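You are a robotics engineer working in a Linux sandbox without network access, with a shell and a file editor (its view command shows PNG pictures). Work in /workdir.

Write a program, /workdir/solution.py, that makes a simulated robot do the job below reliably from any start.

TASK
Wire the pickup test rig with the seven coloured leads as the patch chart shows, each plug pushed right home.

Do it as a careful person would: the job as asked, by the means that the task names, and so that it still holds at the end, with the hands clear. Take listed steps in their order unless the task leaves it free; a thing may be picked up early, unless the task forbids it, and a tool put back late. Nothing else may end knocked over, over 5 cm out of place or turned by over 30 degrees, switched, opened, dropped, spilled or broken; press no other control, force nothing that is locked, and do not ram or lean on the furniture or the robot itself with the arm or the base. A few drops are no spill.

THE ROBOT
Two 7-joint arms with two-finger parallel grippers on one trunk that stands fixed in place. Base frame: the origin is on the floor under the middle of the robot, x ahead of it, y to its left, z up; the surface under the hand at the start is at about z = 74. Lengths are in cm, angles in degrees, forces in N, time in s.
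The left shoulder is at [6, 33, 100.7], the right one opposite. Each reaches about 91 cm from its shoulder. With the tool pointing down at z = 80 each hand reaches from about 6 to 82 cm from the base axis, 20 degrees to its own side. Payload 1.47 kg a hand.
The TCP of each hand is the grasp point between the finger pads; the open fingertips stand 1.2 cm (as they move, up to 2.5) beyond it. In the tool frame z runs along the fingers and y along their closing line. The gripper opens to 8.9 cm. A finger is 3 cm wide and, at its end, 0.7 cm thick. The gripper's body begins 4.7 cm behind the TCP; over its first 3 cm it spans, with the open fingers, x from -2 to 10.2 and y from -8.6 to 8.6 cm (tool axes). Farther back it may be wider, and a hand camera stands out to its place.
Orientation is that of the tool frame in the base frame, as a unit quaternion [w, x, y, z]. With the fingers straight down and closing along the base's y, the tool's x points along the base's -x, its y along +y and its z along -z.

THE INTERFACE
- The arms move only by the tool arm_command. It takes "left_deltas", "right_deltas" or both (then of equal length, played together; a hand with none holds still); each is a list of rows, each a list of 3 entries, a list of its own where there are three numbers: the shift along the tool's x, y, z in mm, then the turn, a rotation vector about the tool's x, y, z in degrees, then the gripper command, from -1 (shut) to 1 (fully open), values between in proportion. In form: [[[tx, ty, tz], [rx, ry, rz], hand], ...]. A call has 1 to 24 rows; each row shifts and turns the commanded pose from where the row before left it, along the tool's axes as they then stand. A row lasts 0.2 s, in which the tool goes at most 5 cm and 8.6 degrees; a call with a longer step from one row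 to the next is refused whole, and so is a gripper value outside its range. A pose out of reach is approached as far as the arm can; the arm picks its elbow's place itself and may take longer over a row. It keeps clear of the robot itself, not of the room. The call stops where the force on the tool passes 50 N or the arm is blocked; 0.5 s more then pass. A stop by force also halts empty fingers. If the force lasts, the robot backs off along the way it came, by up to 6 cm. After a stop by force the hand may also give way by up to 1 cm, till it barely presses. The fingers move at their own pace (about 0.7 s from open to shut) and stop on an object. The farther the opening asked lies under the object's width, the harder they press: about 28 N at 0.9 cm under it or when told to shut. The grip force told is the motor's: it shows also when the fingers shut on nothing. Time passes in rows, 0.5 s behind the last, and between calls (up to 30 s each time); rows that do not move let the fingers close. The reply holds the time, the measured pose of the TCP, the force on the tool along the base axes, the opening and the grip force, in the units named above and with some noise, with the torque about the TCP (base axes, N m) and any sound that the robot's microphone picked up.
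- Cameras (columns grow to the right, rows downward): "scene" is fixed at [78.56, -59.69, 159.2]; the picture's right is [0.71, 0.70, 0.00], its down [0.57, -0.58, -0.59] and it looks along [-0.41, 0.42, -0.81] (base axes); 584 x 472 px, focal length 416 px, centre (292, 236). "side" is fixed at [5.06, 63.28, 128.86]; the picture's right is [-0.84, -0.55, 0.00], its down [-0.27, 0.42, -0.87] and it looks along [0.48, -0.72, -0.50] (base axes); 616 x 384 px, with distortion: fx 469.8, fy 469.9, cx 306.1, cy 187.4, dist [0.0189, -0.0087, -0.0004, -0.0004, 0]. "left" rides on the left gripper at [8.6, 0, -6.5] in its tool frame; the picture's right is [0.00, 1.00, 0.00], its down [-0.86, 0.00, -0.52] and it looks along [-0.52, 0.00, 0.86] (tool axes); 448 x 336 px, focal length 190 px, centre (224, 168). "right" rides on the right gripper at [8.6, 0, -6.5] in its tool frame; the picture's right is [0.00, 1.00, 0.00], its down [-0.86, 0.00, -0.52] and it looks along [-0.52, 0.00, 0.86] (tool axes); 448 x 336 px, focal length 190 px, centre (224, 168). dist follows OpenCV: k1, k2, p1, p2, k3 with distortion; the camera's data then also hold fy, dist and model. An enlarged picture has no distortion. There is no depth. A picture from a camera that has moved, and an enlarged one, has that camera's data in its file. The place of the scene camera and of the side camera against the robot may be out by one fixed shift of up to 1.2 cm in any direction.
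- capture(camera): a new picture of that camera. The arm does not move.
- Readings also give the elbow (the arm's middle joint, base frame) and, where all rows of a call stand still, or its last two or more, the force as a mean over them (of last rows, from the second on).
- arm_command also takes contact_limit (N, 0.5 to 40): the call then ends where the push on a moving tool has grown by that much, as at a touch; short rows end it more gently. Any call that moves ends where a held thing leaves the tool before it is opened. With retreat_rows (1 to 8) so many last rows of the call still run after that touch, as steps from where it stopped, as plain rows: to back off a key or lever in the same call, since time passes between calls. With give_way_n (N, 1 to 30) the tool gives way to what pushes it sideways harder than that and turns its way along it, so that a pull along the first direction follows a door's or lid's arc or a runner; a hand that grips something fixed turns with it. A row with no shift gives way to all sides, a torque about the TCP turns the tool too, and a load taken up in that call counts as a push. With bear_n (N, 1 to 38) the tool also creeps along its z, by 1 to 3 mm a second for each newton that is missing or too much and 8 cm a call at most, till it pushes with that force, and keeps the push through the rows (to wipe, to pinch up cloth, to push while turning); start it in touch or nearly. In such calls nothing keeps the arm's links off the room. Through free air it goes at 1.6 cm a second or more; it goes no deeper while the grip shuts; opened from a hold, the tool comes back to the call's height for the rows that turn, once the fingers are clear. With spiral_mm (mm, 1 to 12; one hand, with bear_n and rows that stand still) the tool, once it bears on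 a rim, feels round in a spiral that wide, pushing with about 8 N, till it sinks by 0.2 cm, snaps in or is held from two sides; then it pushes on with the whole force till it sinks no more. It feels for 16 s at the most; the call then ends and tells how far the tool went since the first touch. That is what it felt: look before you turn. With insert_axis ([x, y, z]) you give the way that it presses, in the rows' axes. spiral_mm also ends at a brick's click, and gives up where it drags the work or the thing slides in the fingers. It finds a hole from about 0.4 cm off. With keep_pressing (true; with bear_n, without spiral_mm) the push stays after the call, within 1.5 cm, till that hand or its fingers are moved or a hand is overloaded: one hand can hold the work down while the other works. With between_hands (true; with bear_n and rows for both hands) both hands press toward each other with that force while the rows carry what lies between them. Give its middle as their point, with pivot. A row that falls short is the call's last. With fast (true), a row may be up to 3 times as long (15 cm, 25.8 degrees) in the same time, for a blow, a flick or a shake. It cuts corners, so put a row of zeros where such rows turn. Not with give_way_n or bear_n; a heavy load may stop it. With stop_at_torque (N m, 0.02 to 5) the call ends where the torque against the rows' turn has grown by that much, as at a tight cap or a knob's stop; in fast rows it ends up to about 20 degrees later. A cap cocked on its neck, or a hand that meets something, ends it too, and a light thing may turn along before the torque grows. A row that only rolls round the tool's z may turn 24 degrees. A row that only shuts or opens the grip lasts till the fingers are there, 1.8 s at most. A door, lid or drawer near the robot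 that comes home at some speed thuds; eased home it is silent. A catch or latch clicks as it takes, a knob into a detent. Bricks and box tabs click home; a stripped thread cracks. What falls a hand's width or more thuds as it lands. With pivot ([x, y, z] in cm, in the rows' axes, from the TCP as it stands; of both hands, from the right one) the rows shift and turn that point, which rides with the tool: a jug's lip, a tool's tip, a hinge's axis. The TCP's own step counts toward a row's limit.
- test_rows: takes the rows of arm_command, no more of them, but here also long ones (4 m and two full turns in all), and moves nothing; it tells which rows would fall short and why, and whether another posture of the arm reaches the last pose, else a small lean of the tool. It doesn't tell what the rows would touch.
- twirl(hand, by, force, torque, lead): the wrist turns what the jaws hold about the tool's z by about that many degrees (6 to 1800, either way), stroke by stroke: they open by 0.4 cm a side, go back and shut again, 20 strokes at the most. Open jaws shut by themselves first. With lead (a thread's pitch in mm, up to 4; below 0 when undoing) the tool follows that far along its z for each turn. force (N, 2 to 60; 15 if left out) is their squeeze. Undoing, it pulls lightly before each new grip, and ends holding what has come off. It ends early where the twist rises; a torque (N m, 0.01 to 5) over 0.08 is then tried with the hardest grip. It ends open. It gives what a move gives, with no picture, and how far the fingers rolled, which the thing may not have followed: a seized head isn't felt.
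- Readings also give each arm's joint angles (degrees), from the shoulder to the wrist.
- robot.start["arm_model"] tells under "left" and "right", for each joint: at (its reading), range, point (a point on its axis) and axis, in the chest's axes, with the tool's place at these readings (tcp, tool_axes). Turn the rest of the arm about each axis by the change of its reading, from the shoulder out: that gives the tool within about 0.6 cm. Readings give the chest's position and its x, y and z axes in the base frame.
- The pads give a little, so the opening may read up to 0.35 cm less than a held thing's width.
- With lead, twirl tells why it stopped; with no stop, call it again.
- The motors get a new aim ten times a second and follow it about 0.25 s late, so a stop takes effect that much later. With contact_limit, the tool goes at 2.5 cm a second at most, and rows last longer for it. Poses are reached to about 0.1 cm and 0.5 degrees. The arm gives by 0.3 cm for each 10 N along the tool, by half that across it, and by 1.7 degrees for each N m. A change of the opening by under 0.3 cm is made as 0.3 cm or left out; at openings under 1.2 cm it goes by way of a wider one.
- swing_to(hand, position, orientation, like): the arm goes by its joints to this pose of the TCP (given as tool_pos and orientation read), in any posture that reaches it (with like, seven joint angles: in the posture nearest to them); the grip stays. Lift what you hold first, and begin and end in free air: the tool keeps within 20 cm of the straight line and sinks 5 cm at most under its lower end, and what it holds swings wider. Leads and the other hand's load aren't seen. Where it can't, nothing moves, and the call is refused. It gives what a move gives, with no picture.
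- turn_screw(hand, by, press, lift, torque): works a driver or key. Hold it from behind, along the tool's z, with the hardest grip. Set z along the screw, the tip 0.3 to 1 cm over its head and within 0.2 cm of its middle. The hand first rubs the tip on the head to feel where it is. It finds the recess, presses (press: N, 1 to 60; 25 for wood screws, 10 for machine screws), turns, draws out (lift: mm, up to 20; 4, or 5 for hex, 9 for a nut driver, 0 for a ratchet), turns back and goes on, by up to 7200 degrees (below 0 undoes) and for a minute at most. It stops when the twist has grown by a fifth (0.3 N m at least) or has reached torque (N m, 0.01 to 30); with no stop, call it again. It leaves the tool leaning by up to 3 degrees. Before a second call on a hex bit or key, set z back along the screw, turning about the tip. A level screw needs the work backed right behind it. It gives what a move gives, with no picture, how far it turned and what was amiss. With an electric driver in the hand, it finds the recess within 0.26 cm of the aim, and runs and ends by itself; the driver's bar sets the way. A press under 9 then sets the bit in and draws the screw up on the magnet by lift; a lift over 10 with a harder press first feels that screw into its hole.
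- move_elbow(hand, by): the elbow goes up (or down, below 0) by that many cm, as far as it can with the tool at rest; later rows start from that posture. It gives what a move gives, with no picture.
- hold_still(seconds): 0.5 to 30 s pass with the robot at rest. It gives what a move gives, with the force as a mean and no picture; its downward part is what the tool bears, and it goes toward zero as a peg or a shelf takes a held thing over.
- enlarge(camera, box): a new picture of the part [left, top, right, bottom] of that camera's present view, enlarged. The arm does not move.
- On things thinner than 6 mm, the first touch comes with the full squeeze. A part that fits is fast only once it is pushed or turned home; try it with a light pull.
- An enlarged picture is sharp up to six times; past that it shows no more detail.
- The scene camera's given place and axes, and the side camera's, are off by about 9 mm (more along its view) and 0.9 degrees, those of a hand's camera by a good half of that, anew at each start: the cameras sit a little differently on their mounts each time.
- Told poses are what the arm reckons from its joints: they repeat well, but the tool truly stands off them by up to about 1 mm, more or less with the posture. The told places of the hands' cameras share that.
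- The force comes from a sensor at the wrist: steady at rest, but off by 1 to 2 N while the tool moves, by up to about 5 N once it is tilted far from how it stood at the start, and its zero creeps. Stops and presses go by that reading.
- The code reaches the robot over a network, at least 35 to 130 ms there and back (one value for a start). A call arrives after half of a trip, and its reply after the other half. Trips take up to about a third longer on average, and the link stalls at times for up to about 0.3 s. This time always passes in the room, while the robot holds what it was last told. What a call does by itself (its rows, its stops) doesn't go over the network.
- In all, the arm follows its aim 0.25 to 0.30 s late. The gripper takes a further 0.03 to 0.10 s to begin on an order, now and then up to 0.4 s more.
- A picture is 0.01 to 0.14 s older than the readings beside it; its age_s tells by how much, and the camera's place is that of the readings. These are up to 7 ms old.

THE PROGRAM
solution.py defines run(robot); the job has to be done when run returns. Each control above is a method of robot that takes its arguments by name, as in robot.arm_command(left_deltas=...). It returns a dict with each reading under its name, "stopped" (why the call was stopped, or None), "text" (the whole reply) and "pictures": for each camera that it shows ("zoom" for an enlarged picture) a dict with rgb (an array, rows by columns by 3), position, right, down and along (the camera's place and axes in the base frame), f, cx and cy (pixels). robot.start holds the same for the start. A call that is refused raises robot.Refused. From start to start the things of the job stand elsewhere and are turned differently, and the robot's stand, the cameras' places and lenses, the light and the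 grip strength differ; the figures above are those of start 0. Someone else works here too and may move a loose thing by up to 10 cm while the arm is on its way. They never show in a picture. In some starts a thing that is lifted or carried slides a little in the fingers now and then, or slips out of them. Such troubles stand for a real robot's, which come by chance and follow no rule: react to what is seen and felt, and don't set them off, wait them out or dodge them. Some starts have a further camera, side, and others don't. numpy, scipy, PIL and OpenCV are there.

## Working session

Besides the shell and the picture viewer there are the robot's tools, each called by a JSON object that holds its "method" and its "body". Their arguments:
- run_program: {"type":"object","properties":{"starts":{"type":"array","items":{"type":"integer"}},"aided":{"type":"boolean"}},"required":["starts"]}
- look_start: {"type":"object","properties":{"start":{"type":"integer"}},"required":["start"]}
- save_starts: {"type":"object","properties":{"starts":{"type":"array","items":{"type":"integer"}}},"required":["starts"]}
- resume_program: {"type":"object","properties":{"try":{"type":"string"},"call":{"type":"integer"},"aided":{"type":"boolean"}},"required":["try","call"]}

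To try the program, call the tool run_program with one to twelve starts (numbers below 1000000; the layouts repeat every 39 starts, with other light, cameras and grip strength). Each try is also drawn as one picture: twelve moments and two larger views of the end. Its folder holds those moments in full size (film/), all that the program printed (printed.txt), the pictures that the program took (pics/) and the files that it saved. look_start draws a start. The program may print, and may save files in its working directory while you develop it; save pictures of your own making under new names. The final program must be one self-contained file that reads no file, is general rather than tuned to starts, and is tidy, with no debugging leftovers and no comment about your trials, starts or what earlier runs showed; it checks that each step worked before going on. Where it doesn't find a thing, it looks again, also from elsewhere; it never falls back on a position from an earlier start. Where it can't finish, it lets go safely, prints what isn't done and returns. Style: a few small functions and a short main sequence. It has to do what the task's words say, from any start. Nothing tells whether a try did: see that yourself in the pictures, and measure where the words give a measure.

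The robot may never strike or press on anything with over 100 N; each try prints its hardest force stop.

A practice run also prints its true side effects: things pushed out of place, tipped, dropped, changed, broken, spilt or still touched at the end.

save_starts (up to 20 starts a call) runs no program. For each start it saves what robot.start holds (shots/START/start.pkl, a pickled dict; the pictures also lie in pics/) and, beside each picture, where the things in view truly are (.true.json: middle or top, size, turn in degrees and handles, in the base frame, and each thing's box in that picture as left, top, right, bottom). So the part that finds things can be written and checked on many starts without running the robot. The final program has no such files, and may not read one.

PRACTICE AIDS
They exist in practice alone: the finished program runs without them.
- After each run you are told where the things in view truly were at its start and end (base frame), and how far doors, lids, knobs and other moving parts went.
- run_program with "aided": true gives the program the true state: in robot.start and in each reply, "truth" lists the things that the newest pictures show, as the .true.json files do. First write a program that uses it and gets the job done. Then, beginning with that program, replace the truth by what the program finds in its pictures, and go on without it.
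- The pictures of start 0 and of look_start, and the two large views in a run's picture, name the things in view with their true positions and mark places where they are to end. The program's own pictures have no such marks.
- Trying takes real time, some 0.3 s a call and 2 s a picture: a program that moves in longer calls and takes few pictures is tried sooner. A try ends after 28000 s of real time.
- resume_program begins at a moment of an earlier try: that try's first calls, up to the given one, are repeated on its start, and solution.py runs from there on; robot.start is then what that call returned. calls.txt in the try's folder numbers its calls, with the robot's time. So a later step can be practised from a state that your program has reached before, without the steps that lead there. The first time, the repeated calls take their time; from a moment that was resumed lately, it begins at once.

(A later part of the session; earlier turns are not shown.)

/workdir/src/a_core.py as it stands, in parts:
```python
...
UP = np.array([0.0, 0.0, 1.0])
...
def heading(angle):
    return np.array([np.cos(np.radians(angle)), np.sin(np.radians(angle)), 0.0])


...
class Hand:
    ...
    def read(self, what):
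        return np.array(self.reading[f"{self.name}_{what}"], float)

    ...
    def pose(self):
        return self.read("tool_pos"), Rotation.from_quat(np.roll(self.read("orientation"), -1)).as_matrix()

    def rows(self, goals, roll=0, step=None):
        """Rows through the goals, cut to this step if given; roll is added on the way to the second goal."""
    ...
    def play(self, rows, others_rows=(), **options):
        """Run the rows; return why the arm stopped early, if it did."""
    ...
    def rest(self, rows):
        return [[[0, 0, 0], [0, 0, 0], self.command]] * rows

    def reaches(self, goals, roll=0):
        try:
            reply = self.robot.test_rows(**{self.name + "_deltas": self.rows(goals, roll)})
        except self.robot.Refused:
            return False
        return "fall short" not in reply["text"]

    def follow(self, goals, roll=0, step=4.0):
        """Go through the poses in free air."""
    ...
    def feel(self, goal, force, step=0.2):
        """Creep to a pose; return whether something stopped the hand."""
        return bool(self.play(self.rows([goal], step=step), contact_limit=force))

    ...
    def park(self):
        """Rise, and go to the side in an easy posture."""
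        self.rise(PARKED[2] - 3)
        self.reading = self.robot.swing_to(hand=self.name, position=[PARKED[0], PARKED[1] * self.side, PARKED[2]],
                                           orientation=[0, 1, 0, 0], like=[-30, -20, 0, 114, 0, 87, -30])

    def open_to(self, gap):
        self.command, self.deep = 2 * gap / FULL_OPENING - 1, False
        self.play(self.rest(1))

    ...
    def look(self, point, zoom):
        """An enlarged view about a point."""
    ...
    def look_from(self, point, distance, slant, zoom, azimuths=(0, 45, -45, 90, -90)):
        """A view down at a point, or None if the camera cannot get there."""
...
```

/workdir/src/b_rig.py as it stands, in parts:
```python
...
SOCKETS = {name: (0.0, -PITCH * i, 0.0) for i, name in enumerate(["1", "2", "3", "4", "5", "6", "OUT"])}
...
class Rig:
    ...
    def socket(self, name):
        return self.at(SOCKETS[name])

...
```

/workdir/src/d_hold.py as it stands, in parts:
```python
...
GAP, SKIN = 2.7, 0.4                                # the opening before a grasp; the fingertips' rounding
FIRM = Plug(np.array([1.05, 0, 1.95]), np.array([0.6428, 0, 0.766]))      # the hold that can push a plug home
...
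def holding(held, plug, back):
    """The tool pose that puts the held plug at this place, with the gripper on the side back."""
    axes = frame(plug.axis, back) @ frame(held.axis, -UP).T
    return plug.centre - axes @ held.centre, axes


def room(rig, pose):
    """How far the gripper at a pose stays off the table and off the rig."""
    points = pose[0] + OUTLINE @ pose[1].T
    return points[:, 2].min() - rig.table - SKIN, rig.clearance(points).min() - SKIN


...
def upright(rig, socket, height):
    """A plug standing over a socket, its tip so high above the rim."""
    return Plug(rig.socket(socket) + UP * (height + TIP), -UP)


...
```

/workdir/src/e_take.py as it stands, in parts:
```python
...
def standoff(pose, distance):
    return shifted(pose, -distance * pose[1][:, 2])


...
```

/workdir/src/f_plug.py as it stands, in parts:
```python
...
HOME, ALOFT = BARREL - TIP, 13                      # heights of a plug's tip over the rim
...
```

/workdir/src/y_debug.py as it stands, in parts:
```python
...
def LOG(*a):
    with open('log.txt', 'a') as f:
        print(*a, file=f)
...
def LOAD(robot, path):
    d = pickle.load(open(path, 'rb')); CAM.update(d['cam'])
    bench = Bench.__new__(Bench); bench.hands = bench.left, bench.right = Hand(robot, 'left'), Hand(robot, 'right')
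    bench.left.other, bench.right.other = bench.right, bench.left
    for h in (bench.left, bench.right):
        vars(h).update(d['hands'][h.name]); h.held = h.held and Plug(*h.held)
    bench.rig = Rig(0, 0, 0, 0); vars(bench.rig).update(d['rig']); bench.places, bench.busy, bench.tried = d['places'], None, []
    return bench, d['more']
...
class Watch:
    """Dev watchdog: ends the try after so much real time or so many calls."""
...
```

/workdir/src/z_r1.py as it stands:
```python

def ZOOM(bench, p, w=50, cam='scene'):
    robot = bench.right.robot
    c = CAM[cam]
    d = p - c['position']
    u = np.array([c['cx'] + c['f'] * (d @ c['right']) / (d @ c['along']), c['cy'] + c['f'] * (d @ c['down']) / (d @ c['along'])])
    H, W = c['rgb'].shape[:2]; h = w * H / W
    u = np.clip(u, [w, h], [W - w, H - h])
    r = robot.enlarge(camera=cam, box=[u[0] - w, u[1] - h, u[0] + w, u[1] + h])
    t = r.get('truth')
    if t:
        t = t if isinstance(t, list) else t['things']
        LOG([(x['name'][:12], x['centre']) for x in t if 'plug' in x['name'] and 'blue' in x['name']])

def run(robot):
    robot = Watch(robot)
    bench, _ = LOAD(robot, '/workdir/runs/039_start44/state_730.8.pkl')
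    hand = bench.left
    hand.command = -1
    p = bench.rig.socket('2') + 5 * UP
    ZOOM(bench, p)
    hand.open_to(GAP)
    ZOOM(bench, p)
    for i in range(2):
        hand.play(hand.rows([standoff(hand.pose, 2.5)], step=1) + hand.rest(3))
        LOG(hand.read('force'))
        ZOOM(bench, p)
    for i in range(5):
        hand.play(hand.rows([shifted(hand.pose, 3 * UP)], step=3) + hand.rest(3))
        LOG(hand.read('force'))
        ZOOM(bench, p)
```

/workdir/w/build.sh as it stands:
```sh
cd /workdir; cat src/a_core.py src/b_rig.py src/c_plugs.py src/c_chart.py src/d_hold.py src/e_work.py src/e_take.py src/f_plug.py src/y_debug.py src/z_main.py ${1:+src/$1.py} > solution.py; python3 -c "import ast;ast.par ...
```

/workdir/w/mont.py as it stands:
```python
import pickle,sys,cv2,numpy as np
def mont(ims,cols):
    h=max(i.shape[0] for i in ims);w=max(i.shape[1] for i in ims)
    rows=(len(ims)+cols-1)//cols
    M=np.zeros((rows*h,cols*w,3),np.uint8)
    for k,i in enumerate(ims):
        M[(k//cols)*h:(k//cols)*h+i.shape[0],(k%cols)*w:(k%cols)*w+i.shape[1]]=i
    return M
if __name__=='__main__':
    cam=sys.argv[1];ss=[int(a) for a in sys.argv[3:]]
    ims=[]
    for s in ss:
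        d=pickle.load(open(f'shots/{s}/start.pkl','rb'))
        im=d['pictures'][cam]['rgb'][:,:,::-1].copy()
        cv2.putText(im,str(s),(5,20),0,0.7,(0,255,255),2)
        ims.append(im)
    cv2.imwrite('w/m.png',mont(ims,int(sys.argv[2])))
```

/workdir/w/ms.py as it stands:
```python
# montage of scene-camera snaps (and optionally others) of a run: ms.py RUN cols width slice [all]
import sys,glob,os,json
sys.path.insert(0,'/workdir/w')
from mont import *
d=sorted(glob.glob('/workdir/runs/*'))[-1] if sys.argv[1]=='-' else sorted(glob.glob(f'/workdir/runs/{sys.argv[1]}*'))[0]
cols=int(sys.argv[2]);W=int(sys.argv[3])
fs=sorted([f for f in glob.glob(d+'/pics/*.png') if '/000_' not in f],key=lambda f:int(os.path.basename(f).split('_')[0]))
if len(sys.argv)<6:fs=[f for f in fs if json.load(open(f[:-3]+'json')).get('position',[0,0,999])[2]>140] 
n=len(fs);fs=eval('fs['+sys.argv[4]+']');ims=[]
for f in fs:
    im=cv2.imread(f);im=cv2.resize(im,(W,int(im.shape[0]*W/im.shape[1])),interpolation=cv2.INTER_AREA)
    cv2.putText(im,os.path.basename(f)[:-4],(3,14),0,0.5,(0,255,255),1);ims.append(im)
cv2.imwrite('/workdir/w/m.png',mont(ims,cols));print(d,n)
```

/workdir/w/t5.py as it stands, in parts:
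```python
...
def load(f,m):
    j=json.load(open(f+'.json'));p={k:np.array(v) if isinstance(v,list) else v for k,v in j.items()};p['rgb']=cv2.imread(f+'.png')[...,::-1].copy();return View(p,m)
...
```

```bash
cd /workdir; cat runs/040_start44/log.txt; python3 w/ms.py 040_start44 3 520 "-9:"
```

```text
[('blue plug', [43.0, 18.8, 78.1]), ('blue plug', [49.2, 13.8, 78.1])]
[('blue plug', [43.0, 18.8, 78.1]), ('blue plug', [49.2, 13.8, 78.1])]
[ 2.1 -2.  -3.7]
[('blue plug', [43.0, 18.8, 78.1]), ('blue plug', [49.2, 13.8, 78.1])]
[ 16.8  -8.8 -27.9]
[('blue plug', [42.9, 18.8, 78.2]), ('blue plug', [49.2, 13.8, 78.1])]
[-0.4 -0.2 -0.3]
[('blue plug', [36.2, 15.5, 74.7]), ('blue plug', [49.2, 13.8, 78.1])]
[-0.3 -0.3  0. ]
[('blue plug', [36.2, 15.5, 74.7]), ('blue plug', [49.2, 13.8, 78.1])]
[-0.1 -0.4 -0.3]
[('blue plug', [36.2, 15.5, 74.7]), ('blue plug', [49.2, 13.8, 78.1])]
[-0.3 -0.5  0. ]
[('blue plug', [36.2, 15.5, 74.7]), ('blue plug', [49.2, 13.8, 78.1])]
[-0.2  0.   0. ]
[('blue plug', [36.2, 15.5, 74.7]), ('blue plug', [49.2, 13.8, 78.1])]
/workdir/runs/040_start44 9
```

View /workdir/w/m.png

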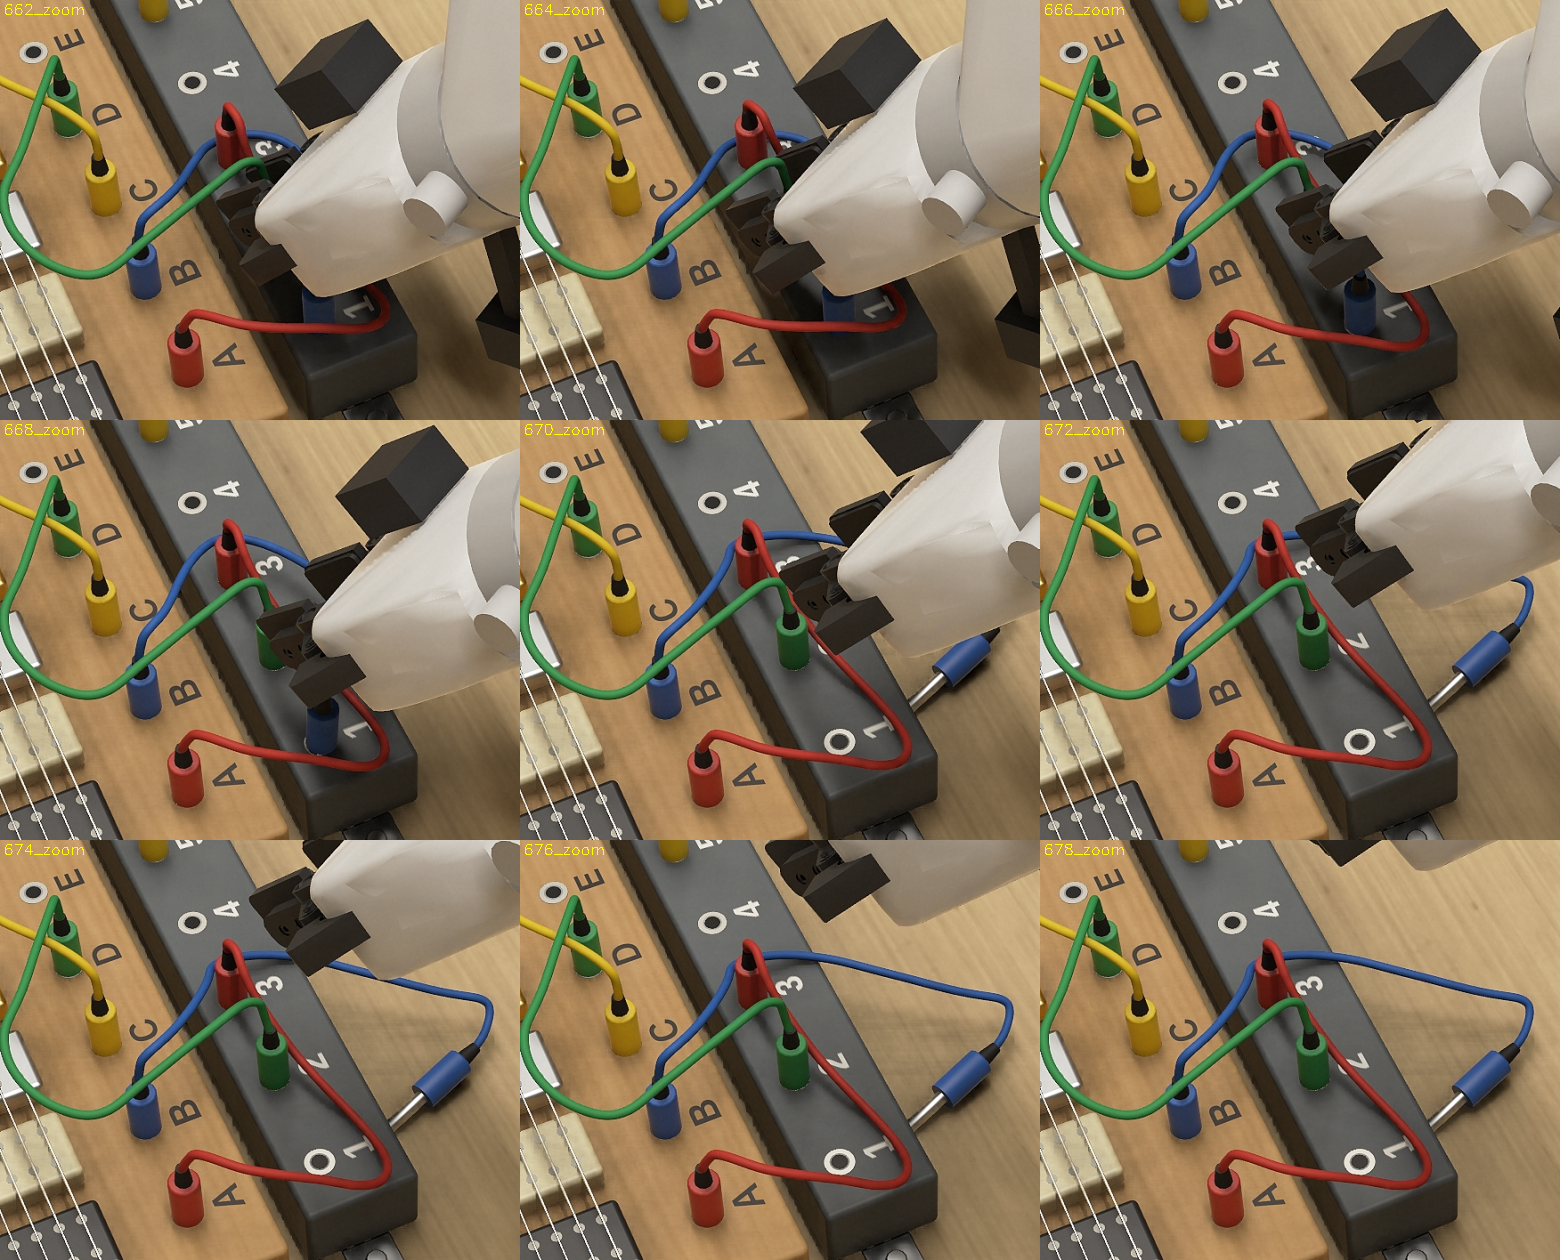

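```bash
cd /workdir; python3 - <<'EOF'
s=open('src/z_r1.py').read()
i=s.index('def run')
s=s[:i]+'''def run(robot):
    robot = Watch(robot)
    bench, _ = LOAD(robot, '/workdir/runs/039_start44/state_730.8.pkl')
    hand, right = bench.left, bench.right
    hand.command = -1
    p = bench.rig.socket('1') + 4 * UP
    v = right.look_from(p, 22, (-1.0, 0.7), 2.5, (150, 120, 90, 180, 60))
    LOG(v is not None)
    def both():
        robot.enlarge(camera='left', box=[74, 56, 374, 281])
        right.look(p, 2.5)
    both()
    hand.open_to(GAP)
    both()
    for i in range(3):
        hand.play(hand.rows([standoff(hand.pose, 1.3)], step=1) + hand.rest(3))
        LOG(hand.read('force'))
        both()
'''
open('src/z_r1.py','w').write(s)
EOF
sh w/build.sh z_r1; grep -h "^==" runs/039_start*/log.txt | cut -d' ' -f2-4 | sort | uniq -c
```

```text
     10 blue 1 B
     10 green 2 D
     10 orange 4 F
     10 purple OUT IN
     10 red 3 A
     10 white 6 E
     10 yellow 5 C
```

{"method": "resume_program", "body": {"try": "039_start44", "call": 607, "aided": true}}

```text
start 44: the program ran to its end; ended at 904 s after 18 calls; force stops 0; side effects: tr blue lead is still touched; tr yellow lead is still touched; picture: runs/041_start44/film.png
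truly, at the start (base frame, cm): green patch lead middle [23.3, 34.5, 74.0]; green plug middle [30.9, 40.9, 74.7], turned -63.0 degrees; green plug middle [32.8, 37.2, 74.7], turned -63.0 degrees; red patch lead middle [26.1, 27.4, 74.3]; red plug middle [36.0, 28.5, 74.7], turned -96.0 degrees; red plug middle [35.6, 24.3, 74.7], turned -96.0 degrees; white patch lead middle [65.5, 42.4, 74.3]; white plug middle [55.6, 41.7, 74.7], turned 106.0 degrees; white plug middle [56.7, 37.7, 74.7], turned 106.0 degrees; purple patch lead middle [61.9, 32.5, 74.3]; purple plug middle [52.0, 31.8, 74.7], turned 106.0 degrees; purple plug middle [53.2, 27.7, 74.7], turned 106.0 degrees; blue patch lead middle [35.0, -30.5, 74.4]; blue plug middle [43.0, -24.2, 74.7], turned -62.0 degrees; blue plug middle [44.3, -28.0, 74.7], turned -63.0 degrees; orange patch lead middle [32.4, -36.2, 74.4]
truly, at the end (base frame, cm): green patch lead middle [49.8, 11.4, 83.3]; green plug middle [49.2, 3.8, 78.2], turned 158.0 degrees; green plug middle [43.0, 13.7, 78.1], turned 43.0 degrees; red patch lead middle [43.5, 17.3, 80.7]; red plug middle [49.2, 18.8, 78.1], turned 171.0 degrees; red plug middle [43.0, 8.8, 78.1], turned 41.0 degrees; white patch lead middle [65.5, 42.4, 74.3]; white plug middle [55.6, 41.7, 74.7], turned 106.0 degrees; white plug middle [56.7, 37.7, 74.7], turned 106.0 degrees; purple patch lead middle [61.9, 32.5, 74.3]; purple plug middle [52.0, 31.8, 74.7], turned 106.0 degrees; purple plug middle [53.2, 27.7, 74.7], turned 106.0 degrees; blue patch lead middle [43.2, 13.1, 81.3]; blue plug middle [42.9, 18.8, 78.1], turned 2.0 degrees; blue plug middle [49.2, 13.8, 78.1], turned -163.0 degrees; orange patch lead middle [38.7, -29.7, 74.3]
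```

```bash
cd /workdir; cat runs/041_start44/log.txt; python3 w/ms.py 041_start44 4 420 "-10:" all
```

```text
True
[ 0.6 -1.2 -0.2]
[ 2.8 -1.9 -4.4]
[  9.8  -4.1 -15.2]
/workdir/runs/041_start44 11
```

View /workdir/w/m.png

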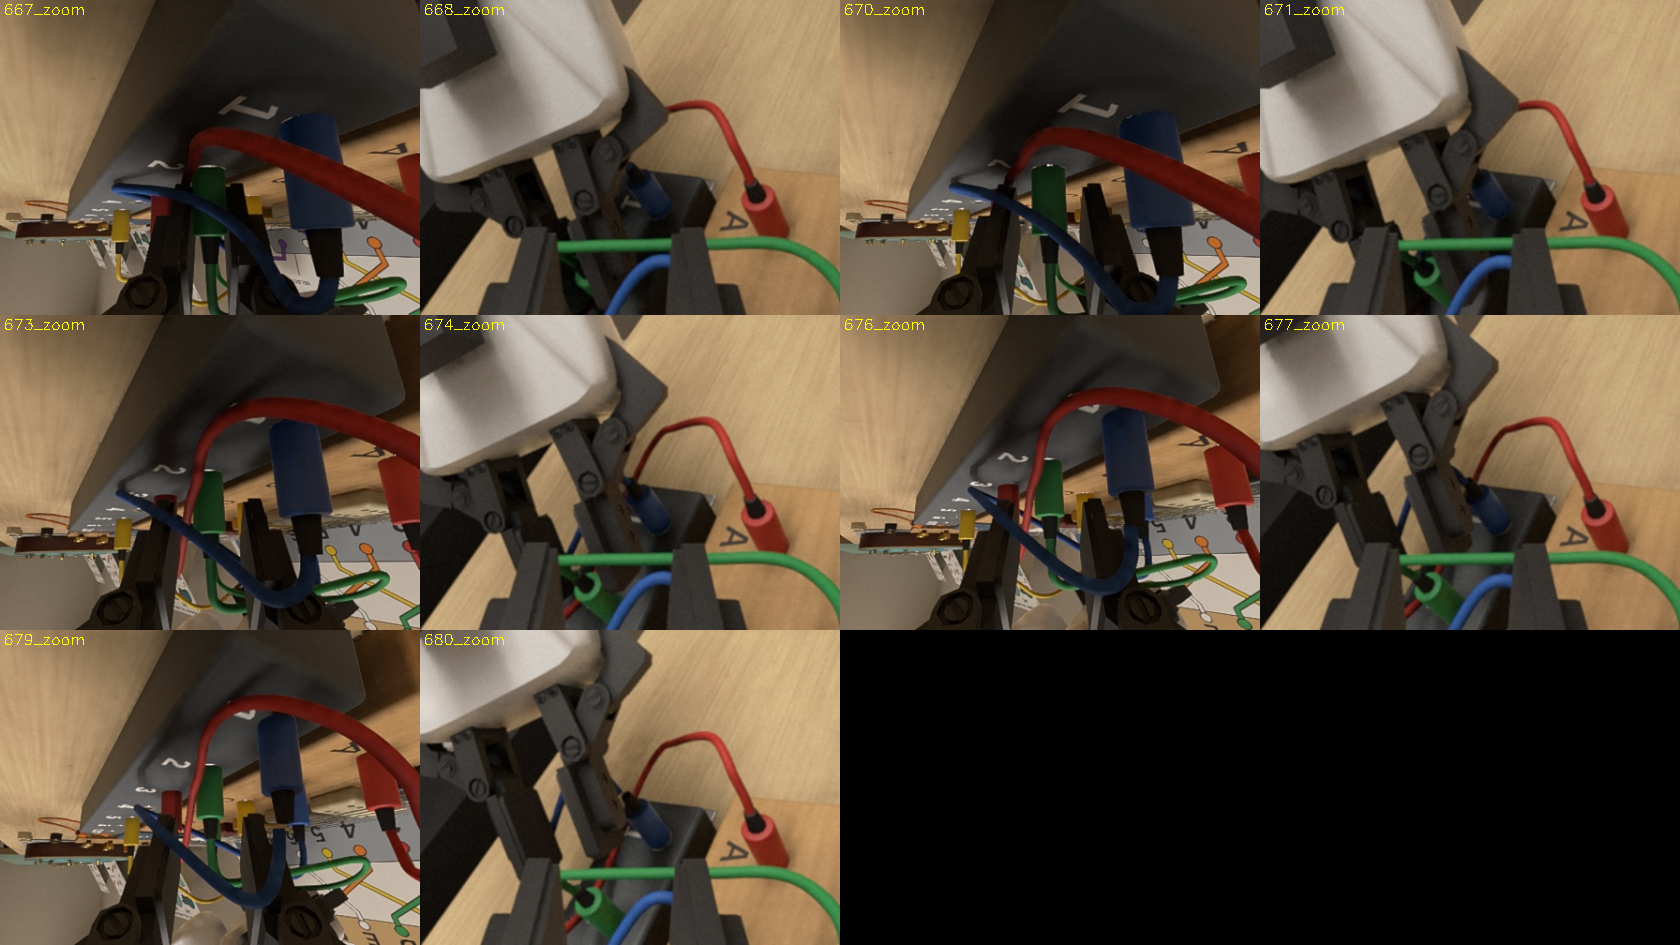

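```bash
cd /workdir; python3 - <<'EOF'
s=open('src/z_r1.py').read()
i=s.index('def run')
s=s[:i]+'''def run(robot):
    robot = Watch(robot)
    bench, _ = LOAD(robot, '/workdir/runs/039_start44/state_730.8.pkl')
    hand, right = bench.left, bench.right
    hand.command = -1
    def pic(tag):
        hand.play(hand.rest(3))
        LOG(tag, hand.read('force'), hand.read('finger_gap'), (hand.pose[0] - P0) @ hand.pose[1])
        robot.enlarge(camera='left', box=[74, 111, 374, 336])
    P0 = hand.pose[0]
    hand.open_to(GAP)
    pic('open')
    LOG(hand.feel(standoff(hand.pose, 8), 4, step=0.3))
    pic('felt')
    for gap in (4.5, 6.5, 8.8):
        hand.follow([standoff(hand.pose, -0.7)], step=0.3)
        hand.open_to(gap)
        pic(gap)
        stopped = hand.feel(standoff(hand.pose, 5), 4, step=0.3)
        LOG(stopped)
        pic('felt')
        if not stopped: break
'''
open('src/z_r1.py','w').write(s)
EOF
sh w/build.sh z_r1; python3 - <<'EOF'
import pickle,glob
f=sorted(glob.glob('/workdir/shots/*/start.pkl'))[0]
d=pickle.load(open(f,'rb'))
for h in ('left','right'):
    m=d['arm_model'][h]
    print(h,[j['range'] for j in (m['joints'] if isinstance(m,dict) and 'joints' in m else m)] if True else '')
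EOF
```

```text
Traceback (most recent call last):
  File "<stdin>", line 6, in <module>
TypeError: string indices must be integers, not 'str'
```

{"method": "resume_program", "body": {"try": "039_start44", "call": 607}}

```text
start 44: the program ran to its end; ended at 919 s after 27 calls; force stops 0; side effects: tr blue lead is still touched; picture: runs/042_start44/film.png
truly, at the start (base frame, cm): green patch lead middle [23.3, 34.5, 74.0]; green plug middle [30.9, 40.9, 74.7], turned -63.0 degrees; green plug middle [32.8, 37.2, 74.7], turned -63.0 degrees; red patch lead middle [26.1, 27.4, 74.3]; red plug middle [36.0, 28.5, 74.7], turned -96.0 degrees; red plug middle [35.6, 24.3, 74.7], turned -96.0 degrees; white patch lead middle [65.5, 42.4, 74.3]; white plug middle [55.6, 41.7, 74.7], turned 106.0 degrees; white plug middle [56.7, 37.7, 74.7], turned 106.0 degrees; purple patch lead middle [61.9, 32.5, 74.3]; purple plug middle [52.0, 31.8, 74.7], turned 106.0 degrees; purple plug middle [53.2, 27.7, 74.7], turned 106.0 degrees; blue patch lead middle [35.0, -30.5, 74.4]; blue plug middle [43.0, -24.2, 74.7], turned -62.0 degrees; blue plug middle [44.3, -28.0, 74.7], turned -63.0 degrees; orange patch lead middle [32.4, -36.2, 74.4]
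truly, at the end (base frame, cm): green patch lead middle [49.8, 11.4, 83.6]; green plug middle [49.2, 3.8, 78.2], turned 158.0 degrees; green plug middle [43.0, 13.7, 78.1], turned 43.0 degrees; red patch lead middle [43.5, 17.4, 80.7]; red plug middle [49.2, 18.8, 78.1], turned 170.0 degrees; red plug middle [43.0, 8.8, 78.1], turned 40.0 degrees; white patch lead middle [65.5, 42.4, 74.3]; white plug middle [55.6, 41.7, 74.7], turned 106.0 degrees; white plug middle [56.7, 37.7, 74.7], turned 106.0 degrees; purple patch lead middle [61.9, 32.5, 74.3]; purple plug middle [52.0, 31.8, 74.7], turned 106.0 degrees; purple plug middle [53.2, 27.7, 74.7], turned 106.0 degrees; blue patch lead middle [42.1, 13.0, 81.7]; blue plug middle [42.9, 18.7, 78.1], turned 1.0 degrees; blue plug middle [49.2, 13.7, 78.1], turned -163.0 degrees; orange patch lead middle [38.7, -29.7, 74.3]
```

```bash
cd /workdir; cat runs/042_start44/log.txt; python3 w/ms.py 042_start44 4 420 "-8:" all;  python3 - <<'EOF'
import pickle,glob
f=sorted(glob.glob('/workdir/shots/*/start.pkl'))[0]
d=pickle.load(open(f,'rb'))
print(str(d['arm_model']['left'])[:1500])
EOF
```

```text
open [ 0.2 -1.   2.3] 2.65 [-0.05  0.02  0.01]
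True
felt [ 0.8 -1.4 -1.6] 2.67 [ 0.19  0.02 -2.07]
4.5 [-0.2 -2.  -0.1] 4.4 [ 0.19 -0.08 -1.46]
True
felt [ 0.3 -2.2 -3.1] 4.4 [ 0.18 -0.08 -1.67]
6.5 [1.2 0.8 0.6] 6.45 [ 0.15 -0.01 -1.07]
True
felt [ 1.1 -1.9 -0.6] 6.45 [ 0.22 -0.07 -4.67]
8.8 [ 3.  -0.5 -0.6] 8.8 [ 0.1   0.08 -4.03]
True
felt [ 4.3 -1.3 -1.7] 8.75 [ 0.09  0.14 -4.83]
/workdir/runs/042_start44 8
{'at': [35.18, -6.18, 6.59, 102.01, 0.72, 84.08, -138.4], 'range': [[-175.0, 175.0], [-116.0, 118.0], [-175.0, 175.0], [-3.0, 181.0], [-175.0, 175.0], [-95.0, 178.0], [-175.0, 175.0]], 'point': [[6.0, 33.0, 0.0], [6.0, 33.0, 0.0], [3.42, 34.82, 29.13], [7.31, 31.34, 29.69], [33.29, 8.09, 33.9], [33.29, 8.09, 33.9], [38.97, 3.03, 24.21]], 'axis': [[0.0, 0.0, -1.0], [0.5762, 0.8173, 0.0], [0.088, -0.062, -0.9942], [0.6657, 0.7461, 0.0124], [-0.7431, 0.6613, 0.1022], [0.6648, 0.747, -0.0002], [-0.0006, 0.0008, 1.0]], 'slides': [False, False, False, False, False, False, False], 'tcp': [38.98, 3.02, 9.23], 'tool_axes': [[-1.0, 0.0012, -0.0006], [0.0012, 1.0, -0.0008], [0.0006, -0.0008, -1.0]]}
```

View /workdir/w/m.png

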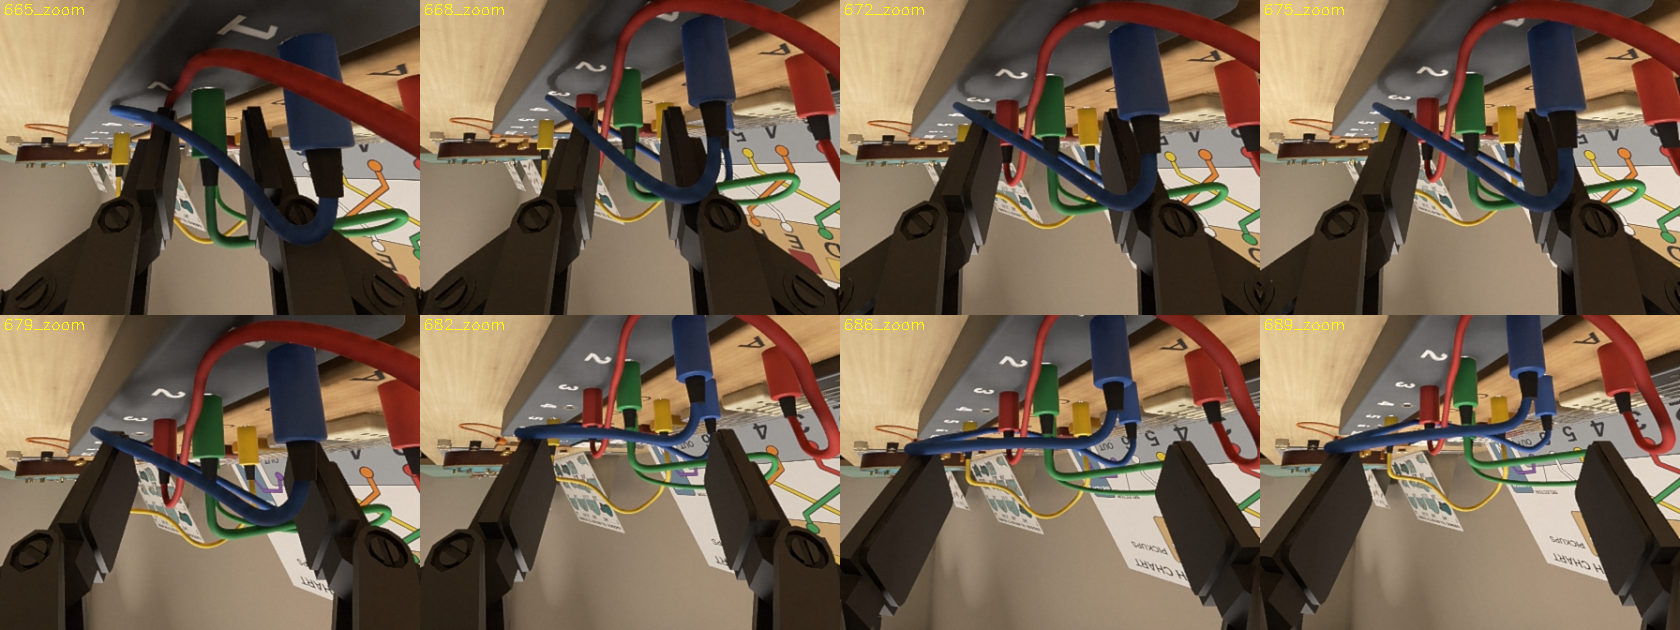

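```bash
cd /workdir; python3 - <<'EOF'
s=open('src/z_r1.py').read()
i=s.index('def run')
s=s[:i]+'''def run(robot):
    robot = Watch(robot)
    bench, _ = LOAD(robot, '/workdir/runs/039_start44/state_730.8.pkl')
    hand, right = bench.left, bench.right
    hand.command = -1
    def pic(tag):
        hand.play(hand.rest(3))
        LOG(tag, hand.read('force'), hand.read('finger_gap'), (hand.pose[0] - P0) @ hand.pose[1])
        robot.enlarge(camera='left', box=[74, 111, 374, 336])
    P0 = hand.pose[0]
    goal = standoff(hand.pose, 14)
    for gap in (GAP, 6.5, 2.0, 8, 3, 6):
        hand.open_to(gap)
        pic(gap)
        stopped = hand.feel(goal, 5, step=0.3)
        LOG(stopped, hand.read('force'))
        pic('felt')
        if not stopped: break
        hand.follow([standoff(hand.pose, -1.0)], step=0.5)
    ZOOM(bench, bench.rig.socket('2') + 5 * UP)
    hand.park()
    ZOOM(bench, bench.rig.socket('2') + 5 * UP)
    rig = bench.rig
    for s in '1 2 3 4 5 6 OUT'.split():
        LOG(s, rig.socket(s), [(a, int(hand.reaches([holding(FIRM, upright(rig, s, 13), heading(90))] + [holding(FIRM, upright(rig, s, h), rig.axes @ heading(a)) for h in (10, HOME - 0.3)]))) for a in (120, 135, 150, 165, 180)])
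    rig.seated = {s: 1 for s in SOCKETS}
    for s in '2 D'.split():
        del rig.seated[s]
        LOG(s, [(a, round(room(rig, holding(FIRM, upright(rig, s, HOME), rig.axes @ heading(a)))[1], 1)) for a in range(0, 360, 10)])
'''
open('src/z_r1.py','w').write(s)
EOF
sh w/build.sh z_r1
```

```text
(no output)
```

{"method": "resume_program", "body": {"try": "039_start44", "call": 607}}

```text
start 44: the program ran to its end; ended at 926 s after 60 calls; force stops 0; side effects: none; picture: runs/043_start44/film.png
truly, at the start (base frame, cm): green patch lead middle [23.3, 34.5, 74.0]; green plug middle [30.9, 40.9, 74.7], turned -63.0 degrees; green plug middle [32.8, 37.2, 74.7], turned -63.0 degrees; red patch lead middle [26.1, 27.4, 74.3]; red plug middle [36.0, 28.5, 74.7], turned -96.0 degrees; red plug middle [35.6, 24.3, 74.7], turned -96.0 degrees; white patch lead middle [65.5, 42.4, 74.3]; white plug middle [55.6, 41.7, 74.7], turned 106.0 degrees; white plug middle [56.7, 37.7, 74.7], turned 106.0 degrees; purple patch lead middle [61.9, 32.5, 74.3]; purple plug middle [52.0, 31.8, 74.7], turned 106.0 degrees; purple plug middle [53.2, 27.7, 74.7], turned 106.0 degrees; blue patch lead middle [35.0, -30.5, 74.4]; blue plug middle [43.0, -24.2, 74.7], turned -62.0 degrees; blue plug middle [44.3, -28.0, 74.7], turned -63.0 degrees; orange patch lead middle [32.4, -36.2, 74.4]
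truly, at the end (base frame, cm): green patch lead middle [49.8, 11.4, 83.6]; green plug middle [49.2, 3.8, 78.2], turned 158.0 degrees; green plug middle [43.0, 13.7, 78.1], turned 43.0 degrees; red patch lead middle [43.5, 17.4, 80.7]; red plug middle [49.2, 18.8, 78.1], turned 171.0 degrees; red plug middle [43.0, 8.8, 78.1], turned 40.0 degrees; white patch lead middle [65.5, 42.4, 74.3]; white plug middle [55.6, 41.7, 74.7], turned 106.0 degrees; white plug middle [56.7, 37.7, 74.7], turned 106.0 degrees; purple patch lead middle [61.9, 32.5, 74.3]; purple plug middle [52.0, 31.8, 74.7], turned 106.0 degrees; purple plug middle [53.2, 27.7, 74.7], turned 106.0 degrees; blue patch lead middle [43.1, 12.5, 80.9]; blue plug middle [43.0, 18.8, 78.1], turned 1.0 degrees; blue plug middle [49.2, 13.8, 78.1], turned -163.0 degrees; orange patch lead middle [38.7, -29.7, 74.3]
```

```bash
cd /workdir; cat runs/043_start44/log.txt | sed 's/np.float64//g'; python3 w/ms.py 043_start44 4 420 "-8:" all
```

```text
2.7 [ 0.2 -1.   2.3] 2.65 [-0.05  0.02  0.01]
True [ 1.5 -1.1 -2.2]
felt [ 1.5 -1.  -2.2] 2.67 [ 0.21 -0.04 -2.16]
6.5 [1.4 0.7 0.2] 6.47 [ 0.19  0.   -1.28]
True [ 1.2 -1.9 -0.8]
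felt [ 1.5 -1.9 -0.6] 6.45 [ 0.08 -0.05 -5.41]
2.0 [ 1.  -0.3  0.7] 2.05 [ 0.14 -0.08 -4.49]
False [-0.4 -0.2 -0.3]
felt [-0.4  0.  -0.2] 2.05 [ -0.02  -0.11 -14.07]
1 [42.9  18.67 77.83] [(120, 1), (135, 1), (150, 1), (165, 1), (180, 0)]
2 [42.91 13.67 77.83] [(120, 1), (135, 1), (150, 1), (165, 1), (180, 1)]
3 [42.91  8.67 77.83] [(120, 1), (135, 1), (150, 1), (165, 1), (180, 1)]
4 [42.91  3.67 77.83] [(120, 1), (135, 1), (150, 1), (165, 1), (180, 0)]
5 [42.91 -1.33 77.83] [(120, 1), (135, 1), (150, 1), (165, 1), (180, 0)]
6 [42.91 -6.33 77.83] [(120, 1), (135, 1), (150, 1), (165, 1), (180, 0)]
OUT [ 42.91 -11.33  77.83] [(120, 1), (135, 1), (150, 1), (165, 0), (180, 0)]
2 [(0, (0.6)), (10, (0.6)), (20, (0.4)), (30, (0.2)), (40, (0.1)), (50, (0.2)), (60, (0.4)), (70, (0.7)), (80, (0.7)), (90, (0.7)), (100, (0.7)), (110, (0.7)), (120, (0.4)), (130, (0.2)), (140, (0.1)), (150, (0.2)), (160, (0.4)), (170, (0.7)), (180, (0.7)), (190, (0.7)), (200, (0.4)), (210, (0.2)), (220, (0.1)), (230, (0.2)), (240, (0.4)), (250, (0.7)), (260, (-0.2)), (270, (-0.6)), (280, (-0.2)), (290, (-0.1)), (300, (-0.2)), (310, (-0.2)), (320, (0.1)), (330, (0.2)), (340, (0.4)), (350, (0.6))]
D [(0, (0.7)), (10, (0.7)), (20, (0.4)), (30, (0.2)), (40, (0.1)), (50, (0.2)), (60, (0.3)), (70, (0.3)), (80, (-0.2)), (90, (-0.6)), (100, (-0.2)), (110, (-0.1)), (120, (-0.2)), (130, (0.2)), (140, (0.1)), (150, (0.2)), (160, (0.4)), (170, (0.7)), (180, (0.7)), (190, (0.7)), (200, (0.4)), (210, (0.2)), (220, (0.1)), (230, (-0.2)), (240, (-0.2)), (250, (-0.1)), (260, (-0.2)), (270, (-0.3)), (280, (-0.2)), (290, (0.3)), (300, (0.3)), (310, (0.2)), (320, (0.1)), (330, (0.2)), (340, (0.4)), (350, (0.7))]
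/workdir/runs/043_start44 8
```

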